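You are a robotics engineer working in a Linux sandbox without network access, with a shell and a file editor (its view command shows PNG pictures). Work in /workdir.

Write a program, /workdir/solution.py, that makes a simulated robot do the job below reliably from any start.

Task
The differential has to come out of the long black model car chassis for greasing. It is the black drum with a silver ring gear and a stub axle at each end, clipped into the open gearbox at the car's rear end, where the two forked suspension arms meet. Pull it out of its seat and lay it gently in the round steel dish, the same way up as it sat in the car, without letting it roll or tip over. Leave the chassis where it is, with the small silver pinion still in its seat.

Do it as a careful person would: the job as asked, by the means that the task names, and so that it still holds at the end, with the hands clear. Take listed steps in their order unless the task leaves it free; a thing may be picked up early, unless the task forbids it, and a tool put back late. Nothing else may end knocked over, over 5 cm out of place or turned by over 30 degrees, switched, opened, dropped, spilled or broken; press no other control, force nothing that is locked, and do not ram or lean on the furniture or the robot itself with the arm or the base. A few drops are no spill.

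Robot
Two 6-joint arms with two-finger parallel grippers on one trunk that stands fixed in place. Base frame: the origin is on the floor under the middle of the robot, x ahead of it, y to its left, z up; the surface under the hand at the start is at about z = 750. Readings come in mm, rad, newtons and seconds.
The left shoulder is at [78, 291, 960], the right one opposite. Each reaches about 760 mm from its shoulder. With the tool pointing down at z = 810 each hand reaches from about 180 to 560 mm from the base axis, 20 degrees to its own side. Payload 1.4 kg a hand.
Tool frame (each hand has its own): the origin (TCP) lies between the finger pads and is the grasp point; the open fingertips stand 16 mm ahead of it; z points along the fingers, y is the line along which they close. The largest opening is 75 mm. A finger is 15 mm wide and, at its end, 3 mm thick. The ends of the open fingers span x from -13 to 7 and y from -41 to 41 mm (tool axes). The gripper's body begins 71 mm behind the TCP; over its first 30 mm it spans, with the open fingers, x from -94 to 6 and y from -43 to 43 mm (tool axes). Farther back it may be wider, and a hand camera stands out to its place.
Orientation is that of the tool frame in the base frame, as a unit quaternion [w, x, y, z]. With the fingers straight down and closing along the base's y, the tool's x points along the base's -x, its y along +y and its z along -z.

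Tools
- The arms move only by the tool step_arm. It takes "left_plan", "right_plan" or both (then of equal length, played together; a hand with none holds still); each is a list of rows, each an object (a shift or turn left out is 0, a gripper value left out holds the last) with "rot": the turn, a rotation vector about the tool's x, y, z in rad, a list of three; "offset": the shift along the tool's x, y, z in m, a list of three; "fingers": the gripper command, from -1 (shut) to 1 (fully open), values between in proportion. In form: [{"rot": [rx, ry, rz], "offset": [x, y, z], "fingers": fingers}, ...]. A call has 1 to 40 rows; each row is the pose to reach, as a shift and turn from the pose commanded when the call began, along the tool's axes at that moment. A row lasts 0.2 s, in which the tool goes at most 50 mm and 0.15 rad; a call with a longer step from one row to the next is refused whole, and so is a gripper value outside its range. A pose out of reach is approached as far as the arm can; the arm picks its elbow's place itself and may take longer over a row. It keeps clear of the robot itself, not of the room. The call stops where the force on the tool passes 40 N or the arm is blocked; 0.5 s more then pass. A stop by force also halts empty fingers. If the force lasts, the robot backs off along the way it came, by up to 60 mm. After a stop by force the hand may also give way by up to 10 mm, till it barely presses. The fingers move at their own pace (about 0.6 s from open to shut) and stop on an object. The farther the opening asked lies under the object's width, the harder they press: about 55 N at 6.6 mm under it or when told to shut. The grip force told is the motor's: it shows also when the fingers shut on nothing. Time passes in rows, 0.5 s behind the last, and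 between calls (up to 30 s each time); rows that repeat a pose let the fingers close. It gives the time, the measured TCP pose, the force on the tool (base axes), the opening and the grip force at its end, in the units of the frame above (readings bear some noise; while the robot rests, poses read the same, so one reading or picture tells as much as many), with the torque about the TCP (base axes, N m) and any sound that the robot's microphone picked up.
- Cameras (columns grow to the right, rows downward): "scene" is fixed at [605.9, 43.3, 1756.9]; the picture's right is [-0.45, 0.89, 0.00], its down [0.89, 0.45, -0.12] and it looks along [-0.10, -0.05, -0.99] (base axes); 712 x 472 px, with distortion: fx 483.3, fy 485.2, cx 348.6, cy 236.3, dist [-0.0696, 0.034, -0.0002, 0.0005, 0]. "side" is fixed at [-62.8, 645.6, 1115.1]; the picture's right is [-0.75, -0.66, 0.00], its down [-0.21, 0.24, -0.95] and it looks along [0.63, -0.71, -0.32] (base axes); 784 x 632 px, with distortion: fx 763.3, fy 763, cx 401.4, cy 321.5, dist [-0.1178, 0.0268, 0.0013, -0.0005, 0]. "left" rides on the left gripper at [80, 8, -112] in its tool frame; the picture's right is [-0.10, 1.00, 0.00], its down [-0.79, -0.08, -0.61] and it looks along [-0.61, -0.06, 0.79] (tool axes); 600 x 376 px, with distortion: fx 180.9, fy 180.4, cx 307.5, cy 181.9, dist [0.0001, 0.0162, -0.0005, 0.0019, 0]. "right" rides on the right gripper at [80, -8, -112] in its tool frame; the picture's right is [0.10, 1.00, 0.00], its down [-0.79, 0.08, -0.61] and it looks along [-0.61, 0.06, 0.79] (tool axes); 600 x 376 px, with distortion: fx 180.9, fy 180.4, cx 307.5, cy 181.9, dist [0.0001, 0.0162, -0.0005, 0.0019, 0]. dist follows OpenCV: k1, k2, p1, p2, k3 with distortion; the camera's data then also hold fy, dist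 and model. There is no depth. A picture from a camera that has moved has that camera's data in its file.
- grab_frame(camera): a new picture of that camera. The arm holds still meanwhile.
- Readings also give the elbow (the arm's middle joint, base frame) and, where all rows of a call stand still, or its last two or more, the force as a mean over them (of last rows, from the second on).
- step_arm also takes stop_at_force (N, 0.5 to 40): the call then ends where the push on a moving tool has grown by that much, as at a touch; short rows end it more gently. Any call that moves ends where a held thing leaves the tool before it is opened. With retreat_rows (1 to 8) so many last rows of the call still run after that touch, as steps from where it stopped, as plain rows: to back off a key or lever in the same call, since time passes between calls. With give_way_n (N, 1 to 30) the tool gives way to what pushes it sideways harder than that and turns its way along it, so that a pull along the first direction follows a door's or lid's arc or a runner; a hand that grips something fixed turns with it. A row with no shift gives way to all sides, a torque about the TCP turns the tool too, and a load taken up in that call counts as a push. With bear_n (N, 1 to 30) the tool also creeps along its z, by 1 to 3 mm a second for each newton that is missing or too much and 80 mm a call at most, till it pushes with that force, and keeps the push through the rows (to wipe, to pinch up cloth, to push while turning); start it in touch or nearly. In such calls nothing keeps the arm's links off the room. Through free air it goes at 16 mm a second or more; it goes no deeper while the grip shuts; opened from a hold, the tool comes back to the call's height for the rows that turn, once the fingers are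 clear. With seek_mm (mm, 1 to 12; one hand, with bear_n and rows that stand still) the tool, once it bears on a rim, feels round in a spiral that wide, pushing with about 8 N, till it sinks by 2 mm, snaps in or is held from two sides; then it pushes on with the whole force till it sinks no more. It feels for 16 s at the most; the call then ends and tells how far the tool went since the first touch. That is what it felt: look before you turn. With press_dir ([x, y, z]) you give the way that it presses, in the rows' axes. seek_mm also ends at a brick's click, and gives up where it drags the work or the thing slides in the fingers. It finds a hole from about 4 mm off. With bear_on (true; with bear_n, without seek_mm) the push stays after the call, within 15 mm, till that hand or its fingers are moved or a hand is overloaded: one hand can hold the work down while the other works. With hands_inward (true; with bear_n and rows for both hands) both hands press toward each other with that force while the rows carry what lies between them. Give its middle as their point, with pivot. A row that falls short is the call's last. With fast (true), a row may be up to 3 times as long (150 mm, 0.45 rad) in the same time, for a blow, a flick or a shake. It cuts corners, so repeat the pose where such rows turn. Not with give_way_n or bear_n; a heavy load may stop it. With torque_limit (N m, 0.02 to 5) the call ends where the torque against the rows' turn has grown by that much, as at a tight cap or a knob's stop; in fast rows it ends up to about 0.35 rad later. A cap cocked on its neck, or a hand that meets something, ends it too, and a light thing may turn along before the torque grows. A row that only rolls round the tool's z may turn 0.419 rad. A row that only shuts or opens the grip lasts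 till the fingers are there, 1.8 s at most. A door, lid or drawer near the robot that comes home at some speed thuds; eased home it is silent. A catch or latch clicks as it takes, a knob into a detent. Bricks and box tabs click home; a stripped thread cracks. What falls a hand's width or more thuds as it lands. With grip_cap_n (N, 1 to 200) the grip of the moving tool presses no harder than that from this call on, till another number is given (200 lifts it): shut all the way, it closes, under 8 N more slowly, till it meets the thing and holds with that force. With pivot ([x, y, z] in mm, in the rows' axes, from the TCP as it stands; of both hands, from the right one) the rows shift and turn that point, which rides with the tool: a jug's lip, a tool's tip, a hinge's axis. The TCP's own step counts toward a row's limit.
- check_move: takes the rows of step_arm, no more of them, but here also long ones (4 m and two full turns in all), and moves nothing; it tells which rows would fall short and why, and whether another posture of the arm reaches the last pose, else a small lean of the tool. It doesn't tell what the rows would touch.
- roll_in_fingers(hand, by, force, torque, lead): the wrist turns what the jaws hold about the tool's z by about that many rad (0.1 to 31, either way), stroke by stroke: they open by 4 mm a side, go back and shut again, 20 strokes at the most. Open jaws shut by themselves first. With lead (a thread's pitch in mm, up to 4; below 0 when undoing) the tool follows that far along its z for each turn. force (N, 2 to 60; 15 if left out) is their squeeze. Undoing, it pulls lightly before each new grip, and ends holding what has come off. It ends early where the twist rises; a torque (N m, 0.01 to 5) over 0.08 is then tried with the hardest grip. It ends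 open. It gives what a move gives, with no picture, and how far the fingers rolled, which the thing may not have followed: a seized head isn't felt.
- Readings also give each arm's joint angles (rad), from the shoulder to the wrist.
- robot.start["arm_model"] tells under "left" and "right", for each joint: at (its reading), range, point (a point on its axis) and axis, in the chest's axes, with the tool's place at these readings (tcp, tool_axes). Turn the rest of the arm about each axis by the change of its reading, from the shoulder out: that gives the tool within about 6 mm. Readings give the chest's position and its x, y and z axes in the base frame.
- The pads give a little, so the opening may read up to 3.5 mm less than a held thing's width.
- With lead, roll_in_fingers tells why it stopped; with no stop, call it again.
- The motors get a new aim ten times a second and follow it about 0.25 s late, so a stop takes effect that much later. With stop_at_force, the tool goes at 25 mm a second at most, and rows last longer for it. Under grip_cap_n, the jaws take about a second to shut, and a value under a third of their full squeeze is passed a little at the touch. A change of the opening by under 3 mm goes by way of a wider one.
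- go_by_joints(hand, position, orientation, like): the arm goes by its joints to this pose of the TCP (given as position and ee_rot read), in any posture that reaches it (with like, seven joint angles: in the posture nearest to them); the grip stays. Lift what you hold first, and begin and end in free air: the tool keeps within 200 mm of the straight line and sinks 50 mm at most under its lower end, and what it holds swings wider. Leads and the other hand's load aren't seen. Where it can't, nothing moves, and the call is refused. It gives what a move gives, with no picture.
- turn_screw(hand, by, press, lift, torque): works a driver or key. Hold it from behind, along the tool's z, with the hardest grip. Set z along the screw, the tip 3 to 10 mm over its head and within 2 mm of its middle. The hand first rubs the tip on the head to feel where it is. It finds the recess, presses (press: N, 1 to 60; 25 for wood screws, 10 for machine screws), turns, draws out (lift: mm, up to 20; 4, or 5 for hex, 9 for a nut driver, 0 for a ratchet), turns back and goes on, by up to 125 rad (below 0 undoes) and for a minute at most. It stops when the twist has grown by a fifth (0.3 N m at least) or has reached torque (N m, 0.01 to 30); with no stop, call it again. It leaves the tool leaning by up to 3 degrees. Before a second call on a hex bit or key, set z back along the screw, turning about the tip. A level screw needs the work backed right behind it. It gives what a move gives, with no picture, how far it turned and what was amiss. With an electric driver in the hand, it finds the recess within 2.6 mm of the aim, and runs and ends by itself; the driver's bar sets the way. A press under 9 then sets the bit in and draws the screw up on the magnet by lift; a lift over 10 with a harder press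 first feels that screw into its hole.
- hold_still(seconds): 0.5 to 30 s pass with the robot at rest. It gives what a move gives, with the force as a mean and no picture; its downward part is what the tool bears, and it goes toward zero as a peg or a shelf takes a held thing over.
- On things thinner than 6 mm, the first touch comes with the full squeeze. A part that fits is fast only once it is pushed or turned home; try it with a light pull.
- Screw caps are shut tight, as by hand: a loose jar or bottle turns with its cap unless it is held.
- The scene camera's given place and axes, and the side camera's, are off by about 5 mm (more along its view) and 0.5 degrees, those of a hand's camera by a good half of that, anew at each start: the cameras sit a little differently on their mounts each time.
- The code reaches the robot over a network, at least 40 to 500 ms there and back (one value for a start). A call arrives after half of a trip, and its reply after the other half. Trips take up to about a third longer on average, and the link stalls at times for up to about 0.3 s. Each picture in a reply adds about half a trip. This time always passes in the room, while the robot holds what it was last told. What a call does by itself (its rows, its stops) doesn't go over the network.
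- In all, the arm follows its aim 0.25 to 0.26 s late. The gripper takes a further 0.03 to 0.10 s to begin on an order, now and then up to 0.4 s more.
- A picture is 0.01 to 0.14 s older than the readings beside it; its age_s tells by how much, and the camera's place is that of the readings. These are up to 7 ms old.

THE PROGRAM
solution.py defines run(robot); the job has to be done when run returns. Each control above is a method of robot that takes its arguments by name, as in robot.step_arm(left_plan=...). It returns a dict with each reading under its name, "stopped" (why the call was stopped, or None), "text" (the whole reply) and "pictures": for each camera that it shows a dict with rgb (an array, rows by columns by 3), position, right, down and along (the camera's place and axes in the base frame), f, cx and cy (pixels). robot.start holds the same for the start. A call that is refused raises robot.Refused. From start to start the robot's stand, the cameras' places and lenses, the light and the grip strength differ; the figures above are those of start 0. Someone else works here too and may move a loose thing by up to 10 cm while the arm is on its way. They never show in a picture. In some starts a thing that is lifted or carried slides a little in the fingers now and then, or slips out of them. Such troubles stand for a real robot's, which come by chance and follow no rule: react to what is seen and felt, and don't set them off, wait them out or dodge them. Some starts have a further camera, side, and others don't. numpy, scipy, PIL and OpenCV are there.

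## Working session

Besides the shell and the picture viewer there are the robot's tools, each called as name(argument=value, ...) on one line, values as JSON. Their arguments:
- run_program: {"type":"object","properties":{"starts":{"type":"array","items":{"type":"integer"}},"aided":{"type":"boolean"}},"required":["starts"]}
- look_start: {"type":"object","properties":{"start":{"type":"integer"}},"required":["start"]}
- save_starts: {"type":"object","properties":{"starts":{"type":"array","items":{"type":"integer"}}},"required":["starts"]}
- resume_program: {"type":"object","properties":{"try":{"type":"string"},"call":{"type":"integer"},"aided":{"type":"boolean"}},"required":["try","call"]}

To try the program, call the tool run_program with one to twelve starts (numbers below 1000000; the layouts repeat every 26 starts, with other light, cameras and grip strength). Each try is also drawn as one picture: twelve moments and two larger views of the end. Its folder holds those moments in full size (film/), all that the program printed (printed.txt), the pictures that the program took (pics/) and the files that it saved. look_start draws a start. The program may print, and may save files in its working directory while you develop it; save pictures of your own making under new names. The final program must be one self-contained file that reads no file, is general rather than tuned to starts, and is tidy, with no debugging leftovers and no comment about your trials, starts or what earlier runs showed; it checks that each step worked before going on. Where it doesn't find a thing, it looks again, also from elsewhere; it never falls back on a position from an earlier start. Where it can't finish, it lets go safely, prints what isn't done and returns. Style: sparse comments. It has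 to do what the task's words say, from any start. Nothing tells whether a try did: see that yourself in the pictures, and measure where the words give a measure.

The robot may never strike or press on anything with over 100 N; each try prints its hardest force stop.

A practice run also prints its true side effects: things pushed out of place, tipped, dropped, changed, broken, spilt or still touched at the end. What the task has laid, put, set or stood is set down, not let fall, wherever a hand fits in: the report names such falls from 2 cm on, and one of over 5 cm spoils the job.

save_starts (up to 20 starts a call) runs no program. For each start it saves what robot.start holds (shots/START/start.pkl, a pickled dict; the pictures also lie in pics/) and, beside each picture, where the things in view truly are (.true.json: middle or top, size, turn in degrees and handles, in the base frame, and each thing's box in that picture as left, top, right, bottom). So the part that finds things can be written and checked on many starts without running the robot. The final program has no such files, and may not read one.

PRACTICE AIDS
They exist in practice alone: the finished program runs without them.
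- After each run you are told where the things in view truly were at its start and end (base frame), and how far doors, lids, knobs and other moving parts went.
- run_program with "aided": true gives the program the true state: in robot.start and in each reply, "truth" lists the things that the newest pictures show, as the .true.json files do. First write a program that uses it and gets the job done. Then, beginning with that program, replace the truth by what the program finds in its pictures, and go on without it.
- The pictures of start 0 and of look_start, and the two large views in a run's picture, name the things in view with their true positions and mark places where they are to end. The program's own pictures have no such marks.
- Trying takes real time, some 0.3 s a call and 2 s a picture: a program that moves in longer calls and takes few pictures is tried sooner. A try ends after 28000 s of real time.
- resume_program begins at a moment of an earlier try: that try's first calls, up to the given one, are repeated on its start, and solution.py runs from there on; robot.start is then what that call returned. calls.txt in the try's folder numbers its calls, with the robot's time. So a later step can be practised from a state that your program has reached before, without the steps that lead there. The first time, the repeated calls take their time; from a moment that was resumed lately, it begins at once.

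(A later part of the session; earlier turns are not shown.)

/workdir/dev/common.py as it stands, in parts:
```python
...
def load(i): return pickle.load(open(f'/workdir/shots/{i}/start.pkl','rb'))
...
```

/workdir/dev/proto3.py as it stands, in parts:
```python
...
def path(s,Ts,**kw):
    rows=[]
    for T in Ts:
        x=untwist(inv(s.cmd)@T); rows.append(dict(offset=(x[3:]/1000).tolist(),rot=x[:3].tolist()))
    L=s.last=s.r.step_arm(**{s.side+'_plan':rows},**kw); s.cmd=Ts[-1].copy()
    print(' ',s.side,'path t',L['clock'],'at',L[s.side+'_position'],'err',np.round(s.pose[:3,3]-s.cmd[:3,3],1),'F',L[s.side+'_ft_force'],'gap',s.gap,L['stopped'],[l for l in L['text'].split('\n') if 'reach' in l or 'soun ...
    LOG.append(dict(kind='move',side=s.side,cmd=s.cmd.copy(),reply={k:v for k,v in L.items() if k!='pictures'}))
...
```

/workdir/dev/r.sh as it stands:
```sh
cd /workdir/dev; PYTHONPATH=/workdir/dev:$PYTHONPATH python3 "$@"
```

run_program(starts=[52,53,54,55,56,57,58,59,61,62,64,66], aided=true)

```text
start 52: the program ran to its end; ended at 110 s after 72 calls; force stops 0; side effects: none; picture: runs/031_start52/film.png
truly, at the start (base frame, mm): model car chassis middle [642.0, 70.0, 766.0], turned -90.0 degrees; steel parts dish middle [330.0, 250.0, 760.0], turned -90.0 degrees; steel washer middle [348.0, 272.0, 755.0], turned -90.0 degrees; steel washer middle [327.0, 276.0, 755.0], turned -50.0 degrees; left suspension arm middle [453.0, 117.0, 777.0], turned to -0.0 degrees (shut 0.0, open 22.0); right suspension arm middle [452.0, 22.0, 779.0], turned to -0.0 degrees (shut 0.0, open 22.0); crown gear middle [456.0, 75.0, 782.0], turned to -0.0 degrees (shut 0.0, open 360.0); differential middle [456.0, 72.0, 782.0], turned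 -90.0 degrees; pinion shaft middle [481.0, 71.0, 782.0], turned to -0.0 degrees (shut 0.0, open 360.0); pinion in its bearings middle [482.0, 71.0, 782.0], turned -90.0 degrees; small screwdriver middle [535.0, 414.0, 758.0], turned 7.0 degrees; 2 mm black hex key middle [600.0, 175.0, 751.0], turned -102.0 degrees; drive shaft middle [528.0, -290.0, 753.0], turned -94.0 degrees; wheel nut middle [465.0, -365.0, 780.0], turned -70.0 degrees; 3 mm silver hex key middle [512.0, 459.0, 751.0], turned -10.0 degrees; drive shaft middle [550.0, -290.0, 753.0], turned -84.0 degrees
truly, at the end (base frame, mm): model car chassis middle [642.0, 70.0, 766.0], turned -90.0 degrees; steel parts dish middle [330.0, 250.0, 760.0], turned -90.0 degrees; steel washer middle [327.0, 276.0, 755.0], turned -50.0 degrees; crown gear middle [334.0, 253.0, 769.0], turned to 2.4 degrees (shut 0.0, open 360.0); differential middle [334.0, 250.0, 768.0], turned -90.0 degrees; steel washer middle [348.0, 272.0, 755.0], turned -90.0 degrees; small screwdriver middle [535.0, 414.0, 758.0], turned 7.0 degrees; wheel nut middle [465.0, -365.0, 780.0], turned -70.0 degrees; 3 mm silver hex key middle [512.0, 459.0, 751.0], turned -10.0 degrees; hub carrier middle [468.0, -364.0, 766.0], turned -70.0 degrees; left suspension arm middle [453.0, 117.0, 777.0], turned to -0.0 degrees (shut 0.0, open 22.0); drive shaft middle [528.0, -290.0, 753.0], turned -94.0 degrees; right suspension arm middle [452.0, 21.0, 779.0], turned to -0.0 degrees (shut 0.0, open 22.0); hub carrier middle [467.0, -411.0, 766.0], turned -120.0 degrees; drive shaft middle [550.0, -290.0, 753.0], turned -84.0 degrees; pinion shaft middle [481.0, 70.0, 782.0], turned to 0.2 degrees (shut 0.0, open 360.0)
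truly, parts that move: left suspension arm turns from 0 (shut) to 22 (open) degrees: -0 at the start, -0 to -0 on the way, -0 at the end; right suspension arm turns from 0 (shut) to 22 (open) degrees: -0 at the start, -0 to -0 on the way, -0 at the end; crown gear turns from 0 (shut) to 360 (open) degrees: -0 at the start, -0 to 2.4 on the way, 2.4 at the end; pinion shaft turns from 0 (shut) to 360 (open) degrees: -0 at the start, -0 to 0.4 on the way, 0.2 at the end
The differential lies in the dish.

start 53: the program ran to its end; ended at 102 s after 77 calls; force stops 0; side effects: none; picture: runs/031_start53/film.png
truly, at the start (base frame, mm): model car chassis middle [592.0, 20.0, 766.0], turned -90.0 degrees; steel parts dish middle [280.0, 200.0, 760.0], turned -90.0 degrees; right suspension arm middle [402.0, -29.0, 779.0], turned to -0.0 degrees (shut 0.0, open 22.0); differential middle [406.0, 22.0, 782.0], turned -90.0 degrees; crown gear middle [406.0, 25.0, 782.0], turned to -0.0 degrees (shut 0.0, open 360.0); pinion shaft middle [431.0, 21.0, 782.0], turned to -0.0 degrees (shut 0.0, open 360.0); pinion in its bearings middle [432.0, 21.0, 782.0], turned -90.0 degrees; steel washer middle [298.0, 222.0, 755.0], turned -90.0 degrees; steel washer middle [277.0, 226.0, 755.0], turned -50.0 degrees; left suspension arm middle [403.0, 67.0, 777.0], turned to -0.0 degrees (shut 0.0, open 22.0); drive shaft middle [478.0, -340.0, 753.0], turned -94.0 degrees; drive shaft middle [500.0, -340.0, 753.0], turned -84.0 degrees; wheel nut middle [415.0, -415.0, 780.0], turned -70.0 degrees; hub carrier middle [418.0, -414.0, 766.0], turned -70.0 degrees; model rear wing middle [590.0, -350.0, 781.0], turned -6.0 degrees; wheel nut middle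 [415.0, -460.0, 780.0], turned -120.0 degrees
truly, at the end (base frame, mm): model car chassis middle [592.0, 20.0, 766.0], turned -90.0 degrees; steel parts dish middle [280.0, 200.0, 760.0], turned -90.0 degrees; steel washer middle [277.0, 226.0, 755.0], turned -50.0 degrees; steel washer middle [298.0, 222.0, 755.0], turned -90.0 degrees; crown gear middle [285.0, 197.0, 769.0], turned to 1.7 degrees (shut 0.0, open 360.0); differential middle [283.0, 196.0, 768.0], turned -150.0 degrees; small screwdriver middle [486.0, 364.0, 758.0], turned 7.0 degrees; 3 mm silver hex key middle [462.0, 409.0, 751.0], turned -10.0 degrees; right suspension arm middle [402.0, -28.0, 779.0], turned to -0.0 degrees (shut 0.0, open 22.0); drive shaft middle [478.0, -340.0, 753.0], turned -94.0 degrees; hub carrier middle [418.0, -414.0, 766.0], turned -70.0 degrees; pinion shaft middle [431.0, 21.0, 782.0], turned to -0.2 degrees (shut 0.0, open 360.0); pinion in its bearings middle [432.0, 21.0, 782.0], turned -90.0 degrees; white cap middle [560.0, 311.0, 758.0], turned 39.0 degrees; drive shaft middle [500.0, -340.0, 753.0], turned -84.0 degrees; left suspension arm middle [403.0, 68.0, 777.0], turned to -0.0 degrees (shut 0.0, open 22.0)
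truly, parts that move: right suspension arm turns from 0 (shut) to 22 (open) degrees: -0 at the start, -0 to -0 on the way, -0 at the end; crown gear turns from 0 (shut) to 360 (open) degrees: -0 at the start, -0.2 to 1.7 on the way, 1.7 at the end; pinion shaft turns from 0 (shut) to 360 (open) degrees: -0 at the start, -0.2 to -0 on the way, -0.2 at the end; left suspension arm turns from 0 (shut) to 22 (open) degrees: -0 at the start, -0 to -0 on the way, -0 at the end
The differential lies in the dish.

start 54: the program ran to its end; ended at 96 s after 80 calls; force stops 0; side effects: none; picture: runs/031_start54/film.png
truly, at the start (base frame, mm): model car chassis middle [642.0, 20.0, 766.0], turned -90.0 degrees; steel parts dish middle [330.0, 200.0, 760.0], turned -90.0 degrees; steel washer middle [348.0, 222.0, 755.0], turned -90.0 degrees; steel washer middle [327.0, 226.0, 755.0], turned -50.0 degrees; right suspension arm middle [452.0, -28.0, 779.0], turned to -0.0 degrees (shut 0.0, open 22.0); left suspension arm middle [453.0, 67.0, 777.0], turned to -0.0 degrees (shut 0.0, open 22.0); differential middle [456.0, 22.0, 782.0], turned -90.0 degrees; crown gear middle [456.0, 25.0, 782.0], turned to -0.0 degrees (shut 0.0, open 360.0); pinion shaft middle [481.0, 21.0, 782.0], turned to -0.0 degrees (shut 0.0, open 360.0); pinion in its bearings middle [482.0, 21.0, 782.0], turned -90.0 degrees; small screwdriver middle [535.0, 364.0, 758.0], turned 7.0 degrees; 2 mm black hex key middle [600.0, 125.0, 751.0], turned -102.0 degrees; 3 mm silver hex key middle [512.0, 409.0, 751.0], turned -10.0 degrees; white cap middle [610.0, 311.0, 758.0], turned 39.0 degrees; thread lock tube middle [629.0, 288.0, 756.0], turned 39.0 degrees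; drive shaft middle [528.0, -340.0, 753.0], turned -94.0 degrees
truly, at the end (base frame, mm): model car chassis middle [642.0, 19.0, 766.0], turned -90.0 degrees; steel parts dish middle [330.0, 200.0, 760.0], turned -90.0 degrees; steel washer middle [327.0, 226.0, 755.0], turned -50.0 degrees; crown gear middle [334.0, 202.0, 769.0], turned to 4.7 degrees (shut 0.0, open 360.0); steel washer middle [348.0, 222.0, 755.0], turned -90.0 degrees; differential middle [334.0, 199.0, 768.0], turned -91.0 degrees; small screwdriver middle [535.0, 364.0, 758.0], turned 7.0 degrees; 3 mm silver hex key middle [512.0, 409.0, 751.0], turned -10.0 degrees; right suspension arm middle [452.0, -29.0, 779.0], turned to -0.0 degrees (shut 0.0, open 22.0); wheel nut middle [465.0, -415.0, 780.0], turned -70.0 degrees; hub carrier middle [468.0, -414.0, 766.0], turned -70.0 degrees; drive shaft middle [528.0, -340.0, 753.0], turned -94.0 degrees; left suspension arm middle [453.0, 67.0, 777.0], turned to -0.0 degrees (shut 0.0, open 22.0); pinion shaft middle [481.0, 20.0, 782.0], turned to -0.0 degrees (shut 0.0, open 360.0); pinion in its bearings middle [482.0, 20.0, 782.0], turned -90.0 degrees; drive shaft middle [550.0, -340.0, 753.0], turned -84.0 degrees
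truly, parts that move: right suspension arm turns from 0 (shut) to 22 (open) degrees: -0 at the start, -0 to -0 on the way, -0 at the end; left suspension arm turns from 0 (shut) to 22 (open) degrees: -0 at the start, -0 to -0 on the way, -0 at the end; crown gear turns from 0 (shut) to 360 (open) degrees: -0 at the start, -0.1 to 4.7 on the way, 4.7 at the end; pinion shaft turns from 0 (shut) to 360 (open) degrees: -0 at the start, -0.1 to -0 on the way, -0 at the end; parts scale tare button slides from 0 (shut) to 2 (open) mm: -0 at the start, -0 to -0 on the way, -0 at the end
The differential lies in the dish.

start 55: the program ran to its end; ended at 101 s after 77 calls; force stops 0; side effects: none; picture: runs/031_start55/film.png
truly, at the start (base frame, mm): model car chassis middle [642.0, 70.0, 766.0], turned -90.0 degrees; steel parts dish middle [330.0, 250.0, 760.0], turned -90.0 degrees; right suspension arm middle [452.0, 21.0, 779.0], turned to -0.0 degrees (shut 0.0, open 22.0); differential middle [456.0, 72.0, 782.0], turned -90.0 degrees; steel washer middle [327.0, 276.0, 755.0], turned -50.0 degrees; crown gear middle [456.0, 75.0, 782.0], turned to -0.0 degrees (shut 0.0, open 360.0); steel washer middle [348.0, 272.0, 755.0], turned -90.0 degrees; left suspension arm middle [453.0, 117.0, 777.0], turned to -0.0 degrees (shut 0.0, open 22.0); pinion shaft middle [481.0, 71.0, 782.0], turned to -0.0 degrees (shut 0.0, open 360.0); pinion in its bearings middle [482.0, 71.0, 782.0], turned -90.0 degrees; drive shaft middle [528.0, -290.0, 753.0], turned -94.0 degrees; wheel nut middle [465.0, -365.0, 780.0], turned -70.0 degrees; drive shaft middle [550.0, -290.0, 753.0], turned -84.0 degrees; hub carrier middle [468.0, -364.0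, 766.0], turned -70.0 degrees; 2 mm black hex key middle [600.0, 175.0, 751.0], turned -102.0 degrees; hub carrier middle [467.0, -412.0, 766.0], turned -120.0 degrees
truly, at the end (base frame, mm): model car chassis middle [642.0, 70.0, 766.0], turned -90.0 degrees; steel parts dish middle [330.0, 250.0, 760.0], turned -90.0 degrees; steel washer middle [327.0, 276.0, 755.0], turned -50.0 degrees; crown gear middle [333.0, 252.0, 769.0], turned to 2.5 degrees (shut 0.0, open 360.0); differential middle [333.0, 249.0, 768.0], turned -90.0 degrees; steel washer middle [348.0, 272.0, 755.0], turned -90.0 degrees; small screwdriver middle [536.0, 414.0, 758.0], turned 7.0 degrees; wheel nut middle [465.0, -365.0, 780.0], turned -70.0 degrees; 3 mm silver hex key middle [512.0, 459.0, 751.0], turned -10.0 degrees; left suspension arm middle [453.0, 117.0, 777.0], turned to -0.0 degrees (shut 0.0, open 22.0); hub carrier middle [468.0, -364.0, 766.0], turned -70.0 degrees; drive shaft middle [528.0, -290.0, 753.0], turned -94.0 degrees; right suspension arm middle [452.0, 21.0, 779.0], turned to -0.0 degrees (shut 0.0, open 22.0); hub carrier middle [467.0, -412.0, 766.0], turned -120.0 degrees; drive shaft middle [550.0, -290.0, 753.0], turned -84.0 degrees; pinion shaft middle [481.0, 71.0, 782.0], turned to -0.1 degrees (shut 0.0, open 360.0)
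truly, parts that move: right suspension arm turns from 0 (shut) to 22 (open) degrees: -0 at the start, -0 to -0 on the way, -0 at the end; crown gear turns from 0 (shut) to 360 (open) degrees: -0 at the start, -0 to 2.5 on the way, 2.5 at the end; left suspension arm turns from 0 (shut) to 22 (open) degrees: -0 at the start, -0 to -0 on the way, -0 at the end; pinion shaft turns from 0 (shut) to 360 (open) degrees: -0 at the start, -0.1 to 0.3 on the way, -0.1 at the end
The differential lies in the dish.

start 56: the program ran to its end; ended at 118 s after 76 calls; force stops 0; side effects: none; picture: runs/031_start56/film.png
truly, at the start (base frame, mm): model car chassis middle [592.0, 20.0, 766.0], turned -90.0 degrees; steel parts dish middle [280.0, 200.0, 760.0], turned -90.0 degrees; left suspension arm middle [403.0, 67.0, 777.0], turned to -0.0 degrees (shut 0.0, open 22.0); steel washer middle [298.0, 222.0, 755.0], turned -90.0 degrees; steel washer middle [277.0, 226.0, 755.0], turned -50.0 degrees; crown gear middle [406.0, 25.0, 782.0], turned to -0.0 degrees (shut 0.0, open 360.0); differential middle [406.0, 22.0, 782.0], turned -90.0 degrees; pinion shaft middle [431.0, 21.0, 782.0], turned to -0.0 degrees (shut 0.0, open 360.0); pinion in its bearings middle [432.0, 21.0, 782.0], turned -90.0 degrees; right suspension arm middle [402.0, -29.0, 779.0], turned to -0.0 degrees (shut 0.0, open 22.0); 2 mm black hex key middle [550.0, 125.0, 751.0], turned -102.0 degrees; small screwdriver middle [486.0, 364.0, 758.0], turned 7.0 degrees; white cap middle [560.0, 311.0, 758.0], turned 39.0 degrees; thread lock tube middle [579.0, 288.0, 756.0], turned 39.0 degrees; 3 mm silver hex key middle [462.0, 409.0, 751.0], turned -10.0 degrees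; cocktail stick middle [623.0, 292.0, 751.0], turned -18.0 degrees
truly, at the end (base frame, mm): model car chassis middle [591.0, 22.0, 766.0], turned -90.0 degrees; steel parts dish middle [280.0, 200.0, 760.0], turned -90.0 degrees; steel washer middle [277.0, 226.0, 755.0], turned -50.0 degrees; steel washer middle [298.0, 222.0, 755.0], turned -90.0 degrees; crown gear middle [285.0, 199.0, 769.0], turned to 0.2 degrees (shut 0.0, open 360.0); differential middle [283.0, 198.0, 768.0], turned -150.0 degrees; small screwdriver middle [486.0, 364.0, 758.0], turned 7.0 degrees; 3 mm silver hex key middle [462.0, 409.0, 751.0], turned -10.0 degrees; right suspension arm middle [401.0, -27.0, 779.0], turned to -0.0 degrees (shut 0.0, open 22.0); drive shaft middle [478.0, -340.0, 753.0], turned -94.0 degrees; hub carrier middle [418.0, -414.0, 766.0], turned -70.0 degrees; pinion shaft middle [430.0, 23.0, 782.0], turned to 13.9 degrees (shut 0.0, open 360.0); pinion in its bearings middle [431.0, 23.0, 782.0], turned -90.0 degrees; left suspension arm middle [402.0, 69.0, 777.0], turned to -0.0 degrees (shut 0.0, open 22.0); white cap middle [560.0, 311.0, 758.0], turned 39.0 degrees; drive shaft middle [500.0, -340.0, 753.0], turned -84.0 degrees
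truly, parts that move: left suspension arm turns from 0 (shut) to 22 (open) degrees: -0 at the start, -0 to -0 on the way, -0 at the end; crown gear turns from 0 (shut) to 360 (open) degrees: -0 at the start, -3.6 to 0.6 on the way, 0.2 at the end; pinion shaft turns from 0 (shut) to 360 (open) degrees: -0 at the start, -0 to 13.9 on the way, 13.9 at the end; right suspension arm turns from 0 (shut) to 22 (open) degrees: -0 at the start, -0 to -0 on the way, -0 at the end
The differential lies in the dish.

start 57: the program ran to its end; ended at 116 s after 75 calls; force stops 0; side effects: none; picture: runs/031_start57/film.png
truly, at the start (base frame, mm): model car chassis middle [642.0, 20.0, 766.0], turned -90.0 degrees; steel parts dish middle [330.0, 200.0, 760.0], turned -90.0 degrees; right suspension arm middle [452.0, -28.0, 779.0], turned to -0.0 degrees (shut 0.0, open 22.0); differential middle [456.0, 22.0, 782.0], turned -90.0 degrees; crown gear middle [456.0, 25.0, 782.0], turned to -0.0 degrees (shut 0.0, open 360.0); pinion shaft middle [481.0, 21.0, 782.0], turned to -0.0 degrees (shut 0.0, open 360.0); pinion in its bearings middle [482.0, 21.0, 782.0], turned -90.0 degrees; steel washer middle [327.0, 226.0, 755.0], turned -50.0 degrees; steel washer middle [348.0, 222.0, 755.0], turned -90.0 degrees; left suspension arm middle [453.0, 67.0, 777.0], turned to -0.0 degrees (shut 0.0, open 22.0); drive shaft middle [528.0, -340.0, 753.0], turned -94.0 degrees; drive shaft middle [550.0, -340.0, 753.0], turned -84.0 degrees; wheel nut middle [465.0, -415.0, 780.0], turned -70.0 degrees; hub carrier middle [468.0, -414.0, 766.0], turned -70.0 degrees; wheel nut middle [465.0, -460.0, 780.0], turned -120.0 degrees; model rear wing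 middle [640.0, -350.0, 781.0], turned -6.0 degrees
truly, at the end (base frame, mm): model car chassis middle [642.0, 20.0, 766.0], turned -90.0 degrees; steel parts dish middle [330.0, 200.0, 760.0], turned -90.0 degrees; steel washer middle [327.0, 226.0, 755.0], turned -50.0 degrees; crown gear middle [333.0, 202.0, 769.0], turned to 1.0 degrees (shut 0.0, open 360.0); steel washer middle [348.0, 222.0, 755.0], turned -90.0 degrees; differential middle [333.0, 200.0, 768.0], turned -90.0 degrees; small screwdriver middle [535.0, 364.0, 758.0], turned 7.0 degrees; 3 mm silver hex key middle [512.0, 409.0, 751.0], turned -10.0 degrees; right suspension arm middle [451.0, -27.0, 779.0], turned to -0.0 degrees (shut 0.0, open 22.0); hub carrier middle [468.0, -414.0, 766.0], turned -70.0 degrees; pinion shaft middle [481.0, 22.0, 782.0], turned to 5.2 degrees (shut 0.0, open 360.0); pinion in its bearings middle [482.0, 22.0, 782.0], turned -90.0 degrees; drive shaft middle [528.0, -340.0, 753.0], turned -94.0 degrees; left suspension arm middle [453.0, 68.0, 777.0], turned to -0.0 degrees (shut 0.0, open 22.0); drive shaft middle [550.0, -340.0, 753.0], turned -84.0 degrees; parts scale tare button middle [479.0, 595.0, 769.0], slid to -0.0 (shut 0.0, open 2.0)
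truly, parts that move: right suspension arm turns from 0 (shut) to 22 (open) degrees: -0 at the start, -0 to -0 on the way, -0 at the end; crown gear turns from 0 (shut) to 360 (open) degrees: -0 at the start, -1.8 to 1 on the way, 1 at the end; pinion shaft turns from 0 (shut) to 360 (open) degrees: -0 at the start, -0.4 to 5.2 on the way, 5.2 at the end; left suspension arm turns from 0 (shut) to 22 (open) degrees: -0 at the start, -0 to -0 on the way, -0 at the end; parts scale tare button slides from 0 (shut) to 2 (open) mm: -0 at the start, -0 to -0 on the way, -0 at the end
The differential lies in the dish.

start 58: the program ran to its end; ended at 93 s after 76 calls; force stops 0; side effects: none; picture: runs/031_start58/film.png
truly, at the start (base frame, mm): model car chassis middle [642.0, 70.0, 766.0], turned -90.0 degrees; steel parts dish middle [330.0, 250.0, 760.0], turned -90.0 degrees; left suspension arm middle [453.0, 117.0, 777.0], turned to -0.0 degrees (shut 0.0, open 22.0); crown gear middle [456.0, 75.0, 782.0], turned to -0.0 degrees (shut 0.0, open 360.0); differential middle [456.0, 72.0, 782.0], turned -90.0 degrees; steel washer middle [348.0, 272.0, 755.0], turned -90.0 degrees; steel washer middle [327.0, 276.0, 755.0], turned -50.0 degrees; pinion shaft middle [481.0, 71.0, 782.0], turned to -0.0 degrees (shut 0.0, open 360.0); pinion in its bearings middle [482.0, 71.0, 782.0], turned -90.0 degrees; right suspension arm middle [452.0, 21.0, 779.0], turned to -0.0 degrees (shut 0.0, open 22.0); 2 mm black hex key middle [600.0, 175.0, 751.0], turned -102.0 degrees; small screwdriver middle [536.0, 414.0, 758.0], turned 7.0 degrees; white cap middle [610.0, 361.0, 758.0], turned 39.0 degrees; thread lock tube middle [629.0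, 338.0, 756.0], turned 39.0 degrees; 3 mm silver hex key middle [512.0, 459.0, 751.0], turned -10.0 degrees; drive cup middle [704.0, 232.0, 756.0], turned 47.0 degrees
truly, at the end (base frame, mm): model car chassis middle [642.0, 70.0, 766.0], turned -90.0 degrees; steel parts dish middle [330.0, 250.0, 760.0], turned -90.0 degrees; steel washer middle [327.0, 276.0, 755.0], turned -50.0 degrees; crown gear middle [335.0, 254.0, 769.0], turned to 2.2 degrees (shut 0.0, open 360.0); differential middle [335.0, 251.0, 768.0], turned -90.0 degrees; small screwdriver middle [536.0, 414.0, 758.0], turned 7.0 degrees; wheel nut middle [465.0, -365.0, 780.0], turned -70.0 degrees; 3 mm silver hex key middle [512.0, 459.0, 751.0], turned -10.0 degrees; hub carrier middle [468.0, -364.0, 766.0], turned -70.0 degrees; left suspension arm middle [453.0, 117.0, 777.0], turned to -0.0 degrees (shut 0.0, open 22.0); drive shaft middle [528.0, -290.0, 753.0], turned -94.0 degrees; right suspension arm middle [452.0, 21.0, 779.0], turned to -0.0 degrees (shut 0.0, open 22.0); wheel nut middle [465.0, -410.0, 780.0], turned -120.0 degrees; hub carrier middle [467.0, -412.0, 766.0], turned -120.0 degrees; drive shaft middle [550.0, -290.0, 753.0], turned -84.0 degrees; pinion shaft middle [481.0, 71.0, 782.0], turned to 0.0 degrees (shut 0.0, open 360.0)
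truly, parts that move: left suspension arm turns from 0 (shut) to 22 (open) degrees: -0 at the start, -0 to -0 on the way, -0 at the end; crown gear turns from 0 (shut) to 360 (open) degrees: -0 at the start, -0 to 2.9 on the way, 2.2 at the end; pinion shaft turns from 0 (shut) to 360 (open) degrees: -0 at the start, -0 to 0.1 on the way, 0 at the end; right suspension arm turns from 0 (shut) to 22 (open) degrees: -0 at the start, -0 to -0 on the way, -0 at the end
The differential lies in the dish.

start 59: the program ran to its end; ended at 136 s after 99 calls; force stops 0; side effects: none; picture: runs/031_start59/film.png
truly, at the start (base frame, mm): model car chassis middle [592.0, 20.0, 766.0], turned -90.0 degrees; steel parts dish middle [280.0, 200.0, 760.0], turned -90.0 degrees; left suspension arm middle [403.0, 67.0, 777.0], turned to -0.0 degrees (shut 0.0, open 22.0); crown gear middle [406.0, 25.0, 782.0], turned to -0.0 degrees (shut 0.0, open 360.0); differential middle [406.0, 22.0, 782.0], turned -90.0 degrees; steel washer middle [298.0, 222.0, 755.0], turned -90.0 degrees; steel washer middle [277.0, 226.0, 755.0], turned -50.0 degrees; pinion shaft middle [431.0, 21.0, 782.0], turned to -0.0 degrees (shut 0.0, open 360.0); pinion in its bearings middle [432.0, 21.0, 782.0], turned -90.0 degrees; right suspension arm middle [402.0, -29.0, 779.0], turned to -0.0 degrees (shut 0.0, open 22.0); 2 mm black hex key middle [550.0, 125.0, 751.0], turned -102.0 degrees; small screwdriver middle [486.0, 364.0, 758.0], turned 7.0 degrees; drive shaft middle [478.0, -340.0, 753.0], turned -94.0 degrees; drive shaft middle [500.0, -340.0, 753.0], turned -84.0 degrees; hub carrier middle [418.0, -414.0, 766.0], turned -70.0 degrees; white cap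 middle [560.0, 311.0, 758.0], turned 39.0 degrees
truly, at the end (base frame, mm): model car chassis middle [592.0, 20.0, 766.0], turned -90.0 degrees; steel parts dish middle [280.0, 200.0, 760.0], turned -90.0 degrees; steel washer middle [277.0, 226.0, 755.0], turned -50.0 degrees; steel washer middle [298.0, 222.0, 755.0], turned -90.0 degrees; crown gear middle [286.0, 197.0, 769.0], turned to 1.5 degrees (shut 0.0, open 360.0); differential middle [283.0, 196.0, 768.0], turned -150.0 degrees; small screwdriver middle [486.0, 364.0, 758.0], turned 7.0 degrees; 3 mm silver hex key middle [462.0, 409.0, 751.0], turned -10.0 degrees; right suspension arm middle [402.0, -28.0, 779.0], turned to -0.0 degrees (shut 0.0, open 22.0); drive shaft middle [478.0, -340.0, 753.0], turned -94.0 degrees; hub carrier middle [418.0, -414.0, 766.0], turned -70.0 degrees; pinion shaft middle [431.0, 22.0, 782.0], turned to 0.0 degrees (shut 0.0, open 360.0); pinion in its bearings middle [432.0, 22.0, 782.0], turned -90.0 degrees; drive shaft middle [500.0, -340.0, 753.0], turned -84.0 degrees; white cap middle [560.0, 311.0, 758.0], turned 39.0 degrees; art brush middle [515.0, 480.0, 755.0], turned 2.0 degrees
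truly, parts that move: left suspension arm turns from 0 (shut) to 22 (open) degrees: -0 at the start, -0 to -0 on the way, -0 at the end; crown gear turns from 0 (shut) to 360 (open) degrees: -0 at the start, -0 to 1.5 on the way, 1.5 at the end; pinion shaft turns from 0 (shut) to 360 (open) degrees: -0 at the start, -0 to 0.5 on the way, 0 at the end; right suspension arm turns from 0 (shut) to 22 (open) degrees: -0 at the start, -0 to -0 on the way, -0 at the end; parts scale tare button slides from 0 (shut) to 2 (open) mm: -0 at the start, -0 to -0 on the way, -0 at the end
Trying again, as the right camera does not find the chassis.
Trying again, as the right camera does not find the chassis.
The differential lies in the dish.

start 61: the program ran to its end; ended at 116 s after 77 calls; force stops 0; side effects: none; picture: runs/031_start61/film.png
truly, at the start (base frame, mm): model car chassis middle [642.0, 70.0, 766.0], turned -90.0 degrees; steel parts dish middle [330.0, 250.0, 760.0], turned -90.0 degrees; right suspension arm middle [452.0, 21.0, 779.0], turned to -0.0 degrees (shut 0.0, open 22.0); crown gear middle [456.0, 75.0, 782.0], turned to -0.0 degrees (shut 0.0, open 360.0); pinion shaft middle [481.0, 71.0, 782.0], turned to -0.0 degrees (shut 0.0, open 360.0); left suspension arm middle [453.0, 117.0, 777.0], turned to -0.0 degrees (shut 0.0, open 22.0); steel washer middle [327.0, 276.0, 755.0], turned -50.0 degrees; steel washer middle [348.0, 272.0, 755.0], turned -90.0 degrees; drive shaft middle [528.0, -290.0, 753.0], turned -94.0 degrees; drive shaft middle [550.0, -290.0, 753.0], turned -84.0 degrees; hub carrier middle [468.0, -364.0, 766.0], turned -70.0 degrees; wheel nut middle [465.0, -410.0, 780.0], turned -120.0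 degrees; 2 mm black hex key middle [600.0, 175.0, 751.0], turned -102.0 degrees; hub carrier middle [467.0, -412.0, 766.0], turned -120.0 degrees; small screwdriver middle [536.0, 414.0, 758.0], turned 7.0 degrees; model rear wing middle [640.0, -300.0, 781.0], turned -6.0 degrees
truly, at the end (base frame, mm): model car chassis middle [642.0, 70.0, 766.0], turned -90.0 degrees; steel parts dish middle [330.0, 250.0, 760.0], turned -90.0 degrees; crown gear middle [333.0, 253.0, 769.0], turned to 2.7 degrees (shut 0.0, open 360.0); steel washer middle [327.0, 276.0, 755.0], turned -50.0 degrees; differential middle [333.0, 250.0, 768.0], turned -90.0 degrees; small screwdriver middle [536.0, 414.0, 758.0], turned 7.0 degrees; 3 mm silver hex key middle [512.0, 459.0, 751.0], turned -10.0 degrees; left suspension arm middle [453.0, 117.0, 777.0], turned to -0.0 degrees (shut 0.0, open 22.0); hub carrier middle [468.0, -364.0, 766.0], turned -70.0 degrees; right suspension arm middle [451.0, 22.0, 779.0], turned to -0.0 degrees (shut 0.0, open 22.0); drive shaft middle [528.0, -290.0, 753.0], turned -94.0 degrees; hub carrier middle [467.0, -412.0, 766.0], turned -120.0 degrees; drive shaft middle [550.0, -290.0, 753.0], turned -84.0 degrees; pinion shaft middle [481.0, 71.0, 782.0], turned to -0.0 degrees (shut 0.0, open 360.0); white cap middle [610.0, 361.0, 758.0], turned 39.0 degrees; model shock absorber middle [467.0, -465.0, 757.0], turned -90.0 degrees
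truly, parts that move: right suspension arm turns from 0 (shut) to 22 (open) degrees: -0 at the start, -0 to -0 on the way, -0 at the end; crown gear turns from 0 (shut) to 360 (open) degrees: -0 at the start, -0 to 2.7 on the way, 2.7 at the end; pinion shaft turns from 0 (shut) to 360 (open) degrees: -0 at the start, -0 to 0.1 on the way, -0 at the end; left suspension arm turns from 0 (shut) to 22 (open) degrees: -0 at the start, -0 to -0 on the way, -0 at the end
The differential lies in the dish.

start 62: the program ran to its end; ended at 96 s after 78 calls; force stops 0; side effects: none; picture: runs/031_start62/film.png
truly, at the start (base frame, mm): model car chassis middle [592.0, 20.0, 766.0], turned -90.0 degrees; steel parts dish middle [280.0, 200.0, 760.0], turned -90.0 degrees; right suspension arm middle [402.0, -29.0, 779.0], turned to -0.0 degrees (shut 0.0, open 22.0); steel washer middle [298.0, 222.0, 755.0], turned -90.0 degrees; steel washer middle [277.0, 226.0, 755.0], turned -50.0 degrees; differential middle [406.0, 22.0, 782.0], turned -90.0 degrees; crown gear middle [406.0, 25.0, 782.0], turned to -0.0 degrees (shut 0.0, open 360.0); left suspension arm middle [403.0, 67.0, 777.0], turned to -0.0 degrees (shut 0.0, open 22.0); pinion shaft middle [431.0, 21.0, 782.0], turned to -0.0 degrees (shut 0.0, open 360.0); pinion in its bearings middle [432.0, 21.0, 782.0], turned -90.0 degrees; drive shaft middle [478.0, -340.0, 753.0], turned -94.0 degrees; drive shaft middle [500.0, -340.0, 753.0], turned -84.0 degrees; wheel nut middle [415.0, -415.0, 780.0], turned -70.0 degrees; hub carrier middle [418.0, -414.0, 766.0], turned -70.0 degrees; small screwdriver middle [486.0, 364.0, 758.0], turned 7.0 degrees; 2 mm black hex key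 middle [550.0, 125.0, 751.0], turned -102.0 degrees
truly, at the end (base frame, mm): model car chassis middle [591.0, 21.0, 766.0], turned -90.0 degrees; steel parts dish middle [280.0, 200.0, 760.0], turned -90.0 degrees; steel washer middle [277.0, 226.0, 755.0], turned -50.0 degrees; steel washer middle [298.0, 222.0, 755.0], turned -90.0 degrees; crown gear middle [288.0, 196.0, 769.0], turned to 0.6 degrees (shut 0.0, open 360.0); differential middle [286.0, 195.0, 768.0], turned -150.0 degrees; small screwdriver middle [486.0, 364.0, 758.0], turned 7.0 degrees; 3 mm silver hex key middle [462.0, 409.0, 751.0], turned -10.0 degrees; right suspension arm middle [401.0, -28.0, 779.0], turned to -0.0 degrees (shut 0.0, open 22.0); drive shaft middle [478.0, -340.0, 753.0], turned -94.0 degrees; pinion shaft middle [430.0, 22.0, 782.0], turned to 9.5 degrees (shut 0.0, open 360.0); pinion in its bearings middle [431.0, 22.0, 782.0], turned -90.0 degrees; hub carrier middle [418.0, -414.0, 766.0], turned -70.0 degrees; white cap middle [560.0, 311.0, 758.0], turned 39.0 degrees; left suspension arm middle [402.0, 68.0, 777.0], turned to -0.0 degrees (shut 0.0, open 22.0); drive shaft middle [500.0, -340.0, 753.0], turned -84.0 degrees
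truly, parts that move: right suspension arm turns from 0 (shut) to 22 (open) degrees: -0 at the start, -0 to -0 on the way, -0 at the end; crown gear turns from 0 (shut) to 360 (open) degrees: -0 at the start, -0.5 to 0.6 on the way, 0.6 at the end; left suspension arm turns from 0 (shut) to 22 (open) degrees: -0 at the start, -0 to -0 on the way, -0 at the end; pinion shaft turns from 0 (shut) to 360 (open) degrees: -0 at the start, -0 to 9.5 on the way, 9.5 at the end
The differential lies in the dish.

start 64: the program ran to its end; ended at 92 s after 74 calls; force stops 0; side effects: none; picture: runs/031_start64/film.png
truly, at the start (base frame, mm): model car chassis middle [592.0, 20.0, 766.0], turned -90.0 degrees; steel parts dish middle [280.0, 200.0, 760.0], turned -90.0 degrees; right suspension arm middle [402.0, -28.0, 779.0], turned to -0.0 degrees (shut 0.0, open 22.0); differential middle [406.0, 22.0, 782.0], turned -90.0 degrees; crown gear middle [406.0, 25.0, 782.0], turned to -0.0 degrees (shut 0.0, open 360.0); steel washer middle [298.0, 222.0, 755.0], turned -90.0 degrees; steel washer middle [277.0, 226.0, 755.0], turned -50.0 degrees; pinion shaft middle [431.0, 21.0, 782.0], turned to -0.0 degrees (shut 0.0, open 360.0); pinion in its bearings middle [432.0, 21.0, 782.0], turned -90.0 degrees; left suspension arm middle [403.0, 67.0, 777.0], turned to -0.0 degrees (shut 0.0, open 22.0); drive shaft middle [478.0, -340.0, 753.0], turned -94.0 degrees; drive shaft middle [500.0, -340.0, 753.0], turned -84.0 degrees; wheel nut middle [415.0, -415.0, 780.0], turned -70.0 degrees; hub carrier middle [418.0, -414.0, 766.0], turned -70.0 degrees; model rear wing middle [590.0, -350.0, 781.0], turned -6.0 degrees; small screwdriver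 middle [485.0, 364.0, 758.0], turned 7.0 degrees
truly, at the end (base frame, mm): model car chassis middle [592.0, 21.0, 766.0], turned -90.0 degrees; steel parts dish middle [280.0, 200.0, 760.0], turned -90.0 degrees; steel washer middle [277.0, 226.0, 755.0], turned -50.0 degrees; steel washer middle [298.0, 222.0, 755.0], turned -90.0 degrees; crown gear middle [278.0, 203.0, 769.0], turned to -0.1 degrees (shut 0.0, open 360.0); differential middle [279.0, 201.0, 768.0], turned -61.0 degrees; small screwdriver middle [485.0, 364.0, 758.0], turned 7.0 degrees; 3 mm silver hex key middle [462.0, 409.0, 751.0], turned -10.0 degrees; right suspension arm middle [401.0, -28.0, 779.0], turned to -0.0 degrees (shut 0.0, open 22.0); drive shaft middle [478.0, -340.0, 753.0], turned -94.0 degrees; hub carrier middle [418.0, -414.0, 766.0], turned -70.0 degrees; pinion shaft middle [431.0, 22.0, 782.0], turned to 5.3 degrees (shut 0.0, open 360.0); pinion in its bearings middle [432.0, 22.0, 782.0], turned -90.0 degrees; drive shaft middle [500.0, -340.0, 753.0], turned -84.0 degrees; white cap middle [560.0, 311.0, 758.0], turned 39.0 degrees; art brush middle [515.0, 480.0, 755.0], turned 2.0 degrees
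truly, parts that move: right suspension arm turns from 0 (shut) to 22 (open) degrees: -0 at the start, -0 to -0 on the way, -0 at the end; crown gear turns from 0 (shut) to 360 (open) degrees: -0 at the start, -0.3 to -0 on the way, -0.1 at the end; pinion shaft turns from 0 (shut) to 360 (open) degrees: -0 at the start, -0 to 5.3 on the way, 5.3 at the end; left suspension arm turns from 0 (shut) to 22 (open) degrees: -0 at the start, -0 to -0 on the way, -0 at the end
The differential lies in the dish.

start 66: the program ran to its end; ended at 95 s after 77 calls; force stops 0; side effects: none; picture: runs/031_start66/film.png
truly, at the start (base frame, mm): model car chassis middle [592.0, 20.0, 766.0], turned -90.0 degrees; steel parts dish middle [280.0, 200.0, 760.0], turned -90.0 degrees; steel washer middle [298.0, 222.0, 755.0], turned -90.0 degrees; steel washer middle [277.0, 226.0, 755.0], turned -50.0 degrees; left suspension arm middle [403.0, 67.0, 777.0], turned to -0.0 degrees (shut 0.0, open 22.0); right suspension arm middle [402.0, -29.0, 779.0], turned to -0.0 degrees (shut 0.0, open 22.0); crown gear middle [406.0, 25.0, 782.0], turned to -0.0 degrees (shut 0.0, open 360.0); differential middle [406.0, 22.0, 782.0], turned -90.0 degrees; pinion shaft middle [431.0, 21.0, 782.0], turned to -0.0 degrees (shut 0.0, open 360.0); pinion in its bearings middle [432.0, 21.0, 782.0], turned -90.0 degrees; small screwdriver middle [486.0, 364.0, 758.0], turned 7.0 degrees; 2 mm black hex key middle [550.0, 125.0, 751.0], turned -102.0 degrees; white cap middle [560.0, 311.0, 758.0], turned 39.0 degrees; 3 mm silver hex key middle [462.0, 409.0, 751.0], turned -10.0 degrees; thread lock tube middle [579.0, 288.0, 756.0], turned 39.0 degrees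; drive shaft middle [478.0, -340.0, 753.0], turned -94.0 degrees
truly, at the end (base frame, mm): model car chassis middle [592.0, 20.0, 766.0], turned -90.0 degrees; steel parts dish middle [280.0, 200.0, 760.0], turned -90.0 degrees; steel washer middle [277.0, 226.0, 755.0], turned -50.0 degrees; steel washer middle [298.0, 222.0, 755.0], turned -90.0 degrees; crown gear middle [283.0, 199.0, 769.0], turned to -2.6 degrees (shut 0.0, open 360.0); differential middle [281.0, 197.0, 768.0], turned -150.0 degrees; small screwdriver middle [486.0, 364.0, 758.0], turned 7.0 degrees; 3 mm silver hex key middle [462.0, 409.0, 751.0], turned -10.0 degrees; right suspension arm middle [401.0, -28.0, 779.0], turned to -0.0 degrees (shut 0.0, open 22.0); wheel nut middle [415.0, -415.0, 780.0], turned -70.0 degrees; drive shaft middle [478.0, -340.0, 753.0], turned -94.0 degrees; hub carrier middle [418.0, -414.0, 766.0], turned -70.0 degrees; pinion shaft middle [431.0, 21.0, 782.0], turned to -0.6 degrees (shut 0.0, open 360.0); white cap middle [560.0, 311.0, 758.0], turned 39.0 degrees; pinion in its bearings middle [432.0, 21.0, 782.0], turned -90.0 degrees; drive shaft middle [500.0, -340.0, 753.0], turned -84.0 degrees
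truly, parts that move: left suspension arm turns from 0 (shut) to 22 (open) degrees: -0 at the start, -0 to -0 on the way, -0 at the end; right suspension arm turns from 0 (shut) to 22 (open) degrees: -0 at the start, -0 to -0 on the way, -0 at the end; crown gear turns from 0 (shut) to 360 (open) degrees: -0 at the start, -3.5 to -0 on the way, -2.6 at the end; pinion shaft turns from 0 (shut) to 360 (open) degrees: -0 at the start, -0.6 to -0 on the way, -0.6 at the end
The differential lies in the dish.
```

```bash
cd /workdir; head -20 runs/031_start59/notes.txt | cut -c1-200; cat > /tmp/cm.py <<'E'
from vis import *
import sys
L=pickle.load(open('/workdir/runs/%s/log.pkl'%sys.argv[1],'rb'))
for e in L:
    if e['kind']=='check_move': print(e['reply']['text'][:700]); print()
E
bash dev/r.sh /tmp/cm.py 031_start53; for d in runs/03[01]*; do echo $d $(grep "car right wide" $d/notes.txt | awk '{print $5}') / $(grep "car left wide" $d/notes.txt | awk '{print $5}') / $(grep "car right near" $d/notes.txt | awk '{print $5}') / $(grep "car left near" $d/notes.txt | awk '{print $5}'); done
```

```text
3.0 cal left 0.98 [0.0, 0.1, 0.2, -1.5, 0.5, -7.1] 
6.0 cal right 0.98 [-0.1, 0.0, -0.1, 5.0, 1.4, 4.0] 
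6.0 found dish {'dish': np.float32(0.79581547)} [0.0, 0.0, 0.0, 272.0, 192.0, 770.0] 
6.0 found room on the table {'dish': np.float32(0.79581547), 'room': np.float32(69.90699)} [0.0, 0.0, 0.0, 396.0, 250.0, 764.0] 
6.0 found chassis {'dish': np.float32(0.79581547), 'room': np.float32(69.90699), 'car': 0.8279715180397034} [0.0, 0.0, 0.0, 392.0, 12.0, 782.0] 
10.1 car right wide 87 [-46.3, -56.7, 70.9] [1.1, -3.7, -3.6, -0.5, 26.8, 42.0] 
10.1 TROUBLE the right camera does not find the chassis TRUE [406  22 782] yaw 0 rise 0 roll 0
21.5 found dish {'dish': np.float32(0.7863591), 'room': np.float32(69.90699), 'car': 0.8279715180397034} [0.0, 0.0, 0.0, 272.0, 190.0, 770.0] 
21.5 found room on the table {'dish': np.float32(0.7863591), 'room': np.float32(69.90699), 'car': 0.8279715180397034} [0.0, 0.0, 0.0, 396.0, 252.0, 764.0] 
21.5 found chassis {'dish': np.float32(0.7863591), 'room': np.float32(69.90699), 'car': 0.8286141753196716} [0.0, 0.0, 0.0, 392.0, 12.0, 782.0] 
25.5 car right wide 92 [-63.3, -61.2, 82.6] [1.1, 5.6, -2.7, 4.2, 31.9, 32.5] 
25.5 TROUBLE the right camera does not find the chassis TRUE [406  22 782] yaw 0 rise 0 roll 0
36.7 found dish {'dish': np.float32(0.8034947), 'room': np.float32(69.90699), 'car': 0.8286141753196716} [0.0, 0.0, 0.0, 272.0, 190.0, 770.0] 
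36.7 found room on the table {'dish': np.float32(0.8034947), 'room': np.float32(69.90699), 'car': 0.8286141753196716} [0.0, 0.0, 0.0, 396.0, 252.0, 764.0] 
36.7 found chassis {'dish': np.float32(0.8034947), 'room': np.float32(69.90699), 'car': 0.8281116485595703} [0.0, 0.0, 0.0, 392.0, 12.0, 782.0] 
40.8 car right wide 257 [-54.6, -54.1, 103.5] [3.7, -4.4, -0.4, 9.4, 31.6, 37.2] 
44.7 car right near 207 [-45.2, -14.3, 67.0] [0.3, 0.3, -0.3, -6.9, -0.7, -1.5] 
46.3 car right near 162 [-43.6, -12.0, 40.3] [0.0, -0.0, 0.1, -1.7, -2.0, -1.2] 
51.6 car left wide 313 [-19.4, -13.9, 113.0] [-0.5, 3.5, -0.7, 7.8, 14.0, -1.7] 
55.6 car left near 248 [-2.0, -2.8, 57.2] [-0.1, -0.0, 0.3, 3.0, 0.8, 1.4] 
left hand would fall short: row 2, 4 (row 2: the arm would meet the robot's body; short by 27.0 mm and 0.0 rad; no clear posture reaches the last pose from here; it does with the tool turned by [-0.175, 0.192, -0.035] rad about the base axes)

left hand would fall short: row 2 (row 2: the arm would meet the robot's body; short by 27.0 mm and 0.0 rad; another posture of the arm reaches the last pose)

left hand would fall short: row 2 (row 2: the arm would meet the robot's body; short by 14.0 mm and 0.0 rad; another posture of the arm reaches the last pose)

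every row is in reach

runs/030_start46 269 / 273 / 217 178 136 128 / 237 222 210 206 204 196 191 199 160 222
runs/030_start47 294 / 271 / 213 158 133 132 / 238 218 204 191 193 195 189 196 154 226
runs/030_start48 234 / 272 / 221 153 130 127 / 242 215 198 193 190 177 192 160 223
runs/030_start49 289 / 263 / 213 170 123 110 / 249 212 207 197 178 191 153 229
runs/030_start50 285 / 257 / 216 167 129 130 / 248 212 202 182 185 193 158 224
runs/030_start51 284 / 255 / 217 155 121 124 / 251 215 211 205 206 205 201 183 194 168 229
runs/031_start52 282 / 261 / 217 162 128 128 / 241 221 211 198 189 200 164 228
runs/031_start53 280 / 261 / 207 160 138 120 / 248 234 210 207 201 187 189 153 232
runs/031_start54 241 / 257 / 207 171 127 123 / 243 227 204 208 212 194 193 184 193 156 221
runs/031_start55 264 / 243 / 214 172 136 135 / 249 234 207 209 193 185 186 195 163 222
runs/031_start56 297 / 258 / 212 175 141 134 / 253 220 204 197 188 197 163 232
runs/031_start57 275 / 290 / 216 157 137 133 / 252 218 206 203 195 189 197 161 227
runs/031_start58 283 / 268 / 218 148 127 137 / 256 220 205 187 182 194 161 225
runs/031_start59 87 92 257 / 313 / 207 162 138 139 / 248 217 208 195 186 195 160 233
runs/031_start61 280 / 268 / 217 177 139 136 / 257 219 205 205 208 197 183 193 165 221
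runs/031_start62 300 / 255 / 210 160 123 134 / 235 239 214 208 202 186 196 160 227
runs/031_start64 284 / 308 / 213 167 129 128 / 239 225 209 202 191 179 181 146 233
runs/031_start66 233 / 256 / 206 177 133 132 / 243 224 213 204 194 178 192 160 231
```

```bash
cd /workdir; cat > /tmp/w.py <<'E'
from vis import *
import re,os
seen=set(); R={'left':[],'right':[]}
for d in sorted(glob.glob('/workdir/runs/*'))[::-1]:
    s=int(re.findall(r'\d+',os.path.basename(d))[1])
    if s in seen or not os.path.exists(d+'/notes.txt'): continue
    got=set()
    for l in open(d+'/notes.txt'):
        m=re.match(r'\S+ car (\w+) wide (\d+) (\[.*?\]) (\[.*?\])',l)
        if m and m[1] not in got and int(m[2])>=200:
            got.add(m[1]); R[m[1]].append([s,int(m[2])]+eval(m[4])); seen.add(s)
np.set_printoptions(suppress=True,linewidth=150)
for k in R:
    a=np.array(R[k]); print(k,len(a)); print(a[:,1:].mean(0).round(1)); print(a[:,1:].std(0).round(1)); print(a[:,1:].min(0)); print(a[:,1:].max(0))
E
bash dev/r.sh /tmp/w.py; cat dev/vis.py | head -60
```

```text
left 53
[268.7  -0.6   0.2  -1.1  -1.4  -4.1   4.3]
[21.2  1.8  2.5  2.   8.3 11.1  3.7]
[232.   -3.7  -5.2  -5.5 -27.  -29.3  -4. ]
[335.    5.2   4.9   3.1  17.2  19.4  12.9]
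right 53
[271.3   1.4   0.1  -0.3  -1.8   5.5   7.7]
[19.5  2.2  1.9  1.6  8.9  8.5 12.8]
[217.   -4.2  -4.8  -3.4 -26.7 -15.7 -17.9]
[303.    5.9   4.5   3.3  20.2  31.6  37.2]
from common import *
import time
exec(open('/workdir/dev/p0_head.py').read()+open('/workdir/dev/p1_vision.py').read())
np.set_printoptions(suppress=True,precision=1,linewidth=170)
def show(v,T,M,inl=None,r=90,k=3):
    uv,n=outline(v,T,M); c=np.median(uv,0); o=crop(v.lens['rgb'],c,r,k,0.7).copy()
    for i,p in enumerate((uv-c+r)*k):
        if abs(p).max()<3000: cv2.circle(o,tuple(int(a*16) for a in p),16,(0,255,0) if inl is None or inl[i] else (255,0,0),-1,cv2.LINE_AA,4)
    return o
a=np.arange(0,360,3)*np.pi/180
RIM=np.c_[RIM_RADIUS*np.cos(a),RIM_RADIUS*np.sin(a),0*a,np.sin(a),-np.cos(a),0*a,0*a]
CAR=edge_points(np.load('/workdir/dev/S1.npy'))
def looks(name):
    """(note, view) pairs"""
    L=runlog(name); out=[]; last=None
    for e in L:
        if e['kind']=='grab_frame': last=e
        if e['kind']=='note' and 'T' in e: out.append((e,View(last['reply']['pictures'][last['args']['camera']])))
    return out
def full(v,T,M,inl=None,k=1.5):
    o=cv2.resize((255*(v.lens['rgb']/255.)**.7).astype(np.uint8),None,fx=k,fy=k,interpolation=cv2.INTER_CUBIC)
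    uv,n=outline(v,T,M)
    if inl is None:
        q,ok=(faint_edges if M is RIM else dark_edges)(v,uv,n,2); inl=ok&(norm(q-uv,axis=1)<1)
    for i,p in enumerate((uv+.5)*k-.5):
        if abs(p).max()<3000: cv2.circle(o,tuple(int(a*16) for a in p),14,(0,255,0) if inl[i] else (255,0,0),-1,cv2.LINE_AA,4)
    return o
FE=np.load('/workdir/dev/fingers.npy')
def qp(r,side):
    w,x,y,z=r[side+'_ee_rot']; return pose(Rotation.from_quat([x,y,z,w]).as_matrix(),r[side+'_position'])
def mask(v,mount,gap,side):
    m=[1,1 if side=='left' else -1,1]
    for c,sg in zip(FE,(-1,1)): v.hide(apply(inv(mount),(c+[0,sg*gap/2,0])*m))
    v.hide(apply(inv(mount),list(product((-94,6),(-55,55),(-62,-100)))))
    return v
def oldviews():
    out=[]
    for run in ('005_start0','007_start0'):
        for e in runlog(run):
            if e['kind']=='pic' and 'T' in e and e['tag']!='up':
                v=mask(View(e['reply']['pictures'][e['cam']]),e['mount'],e['arm'][e['cam']+'_finger_gap'],e['cam']); out.append((run+e['tag'],e['cam'],v,e['T']))
    return out
def newviews(run,kind='car'):
    out=[]
    for e in runlog(run):
        if e['kind'] in('start','step_arm'): rd=e['reply']
        if e['kind']=='grab_frame': last=e
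        if e['kind']=='note' and 'T' in e and e['a'][0]==kind:
            cam=last['args']['camera']; out.append((run,cam,mask(View(last['reply']['pictures'][cam]),e['mount'],rd[cam+'_finger_gap'],cam),e['T']))
    return out
def true_diff(truth):
    g=get(truth,'crown gear')
    if not g: return None
    g=g[0]; y=-unit(np.array(g['axis'])); z=np.subtract(g['handles'][0],g['pivot']); z=unit(z-y*(z@y))
    return pose(np.c_[np.cross(y,z),y,z],g['pivot'])
```

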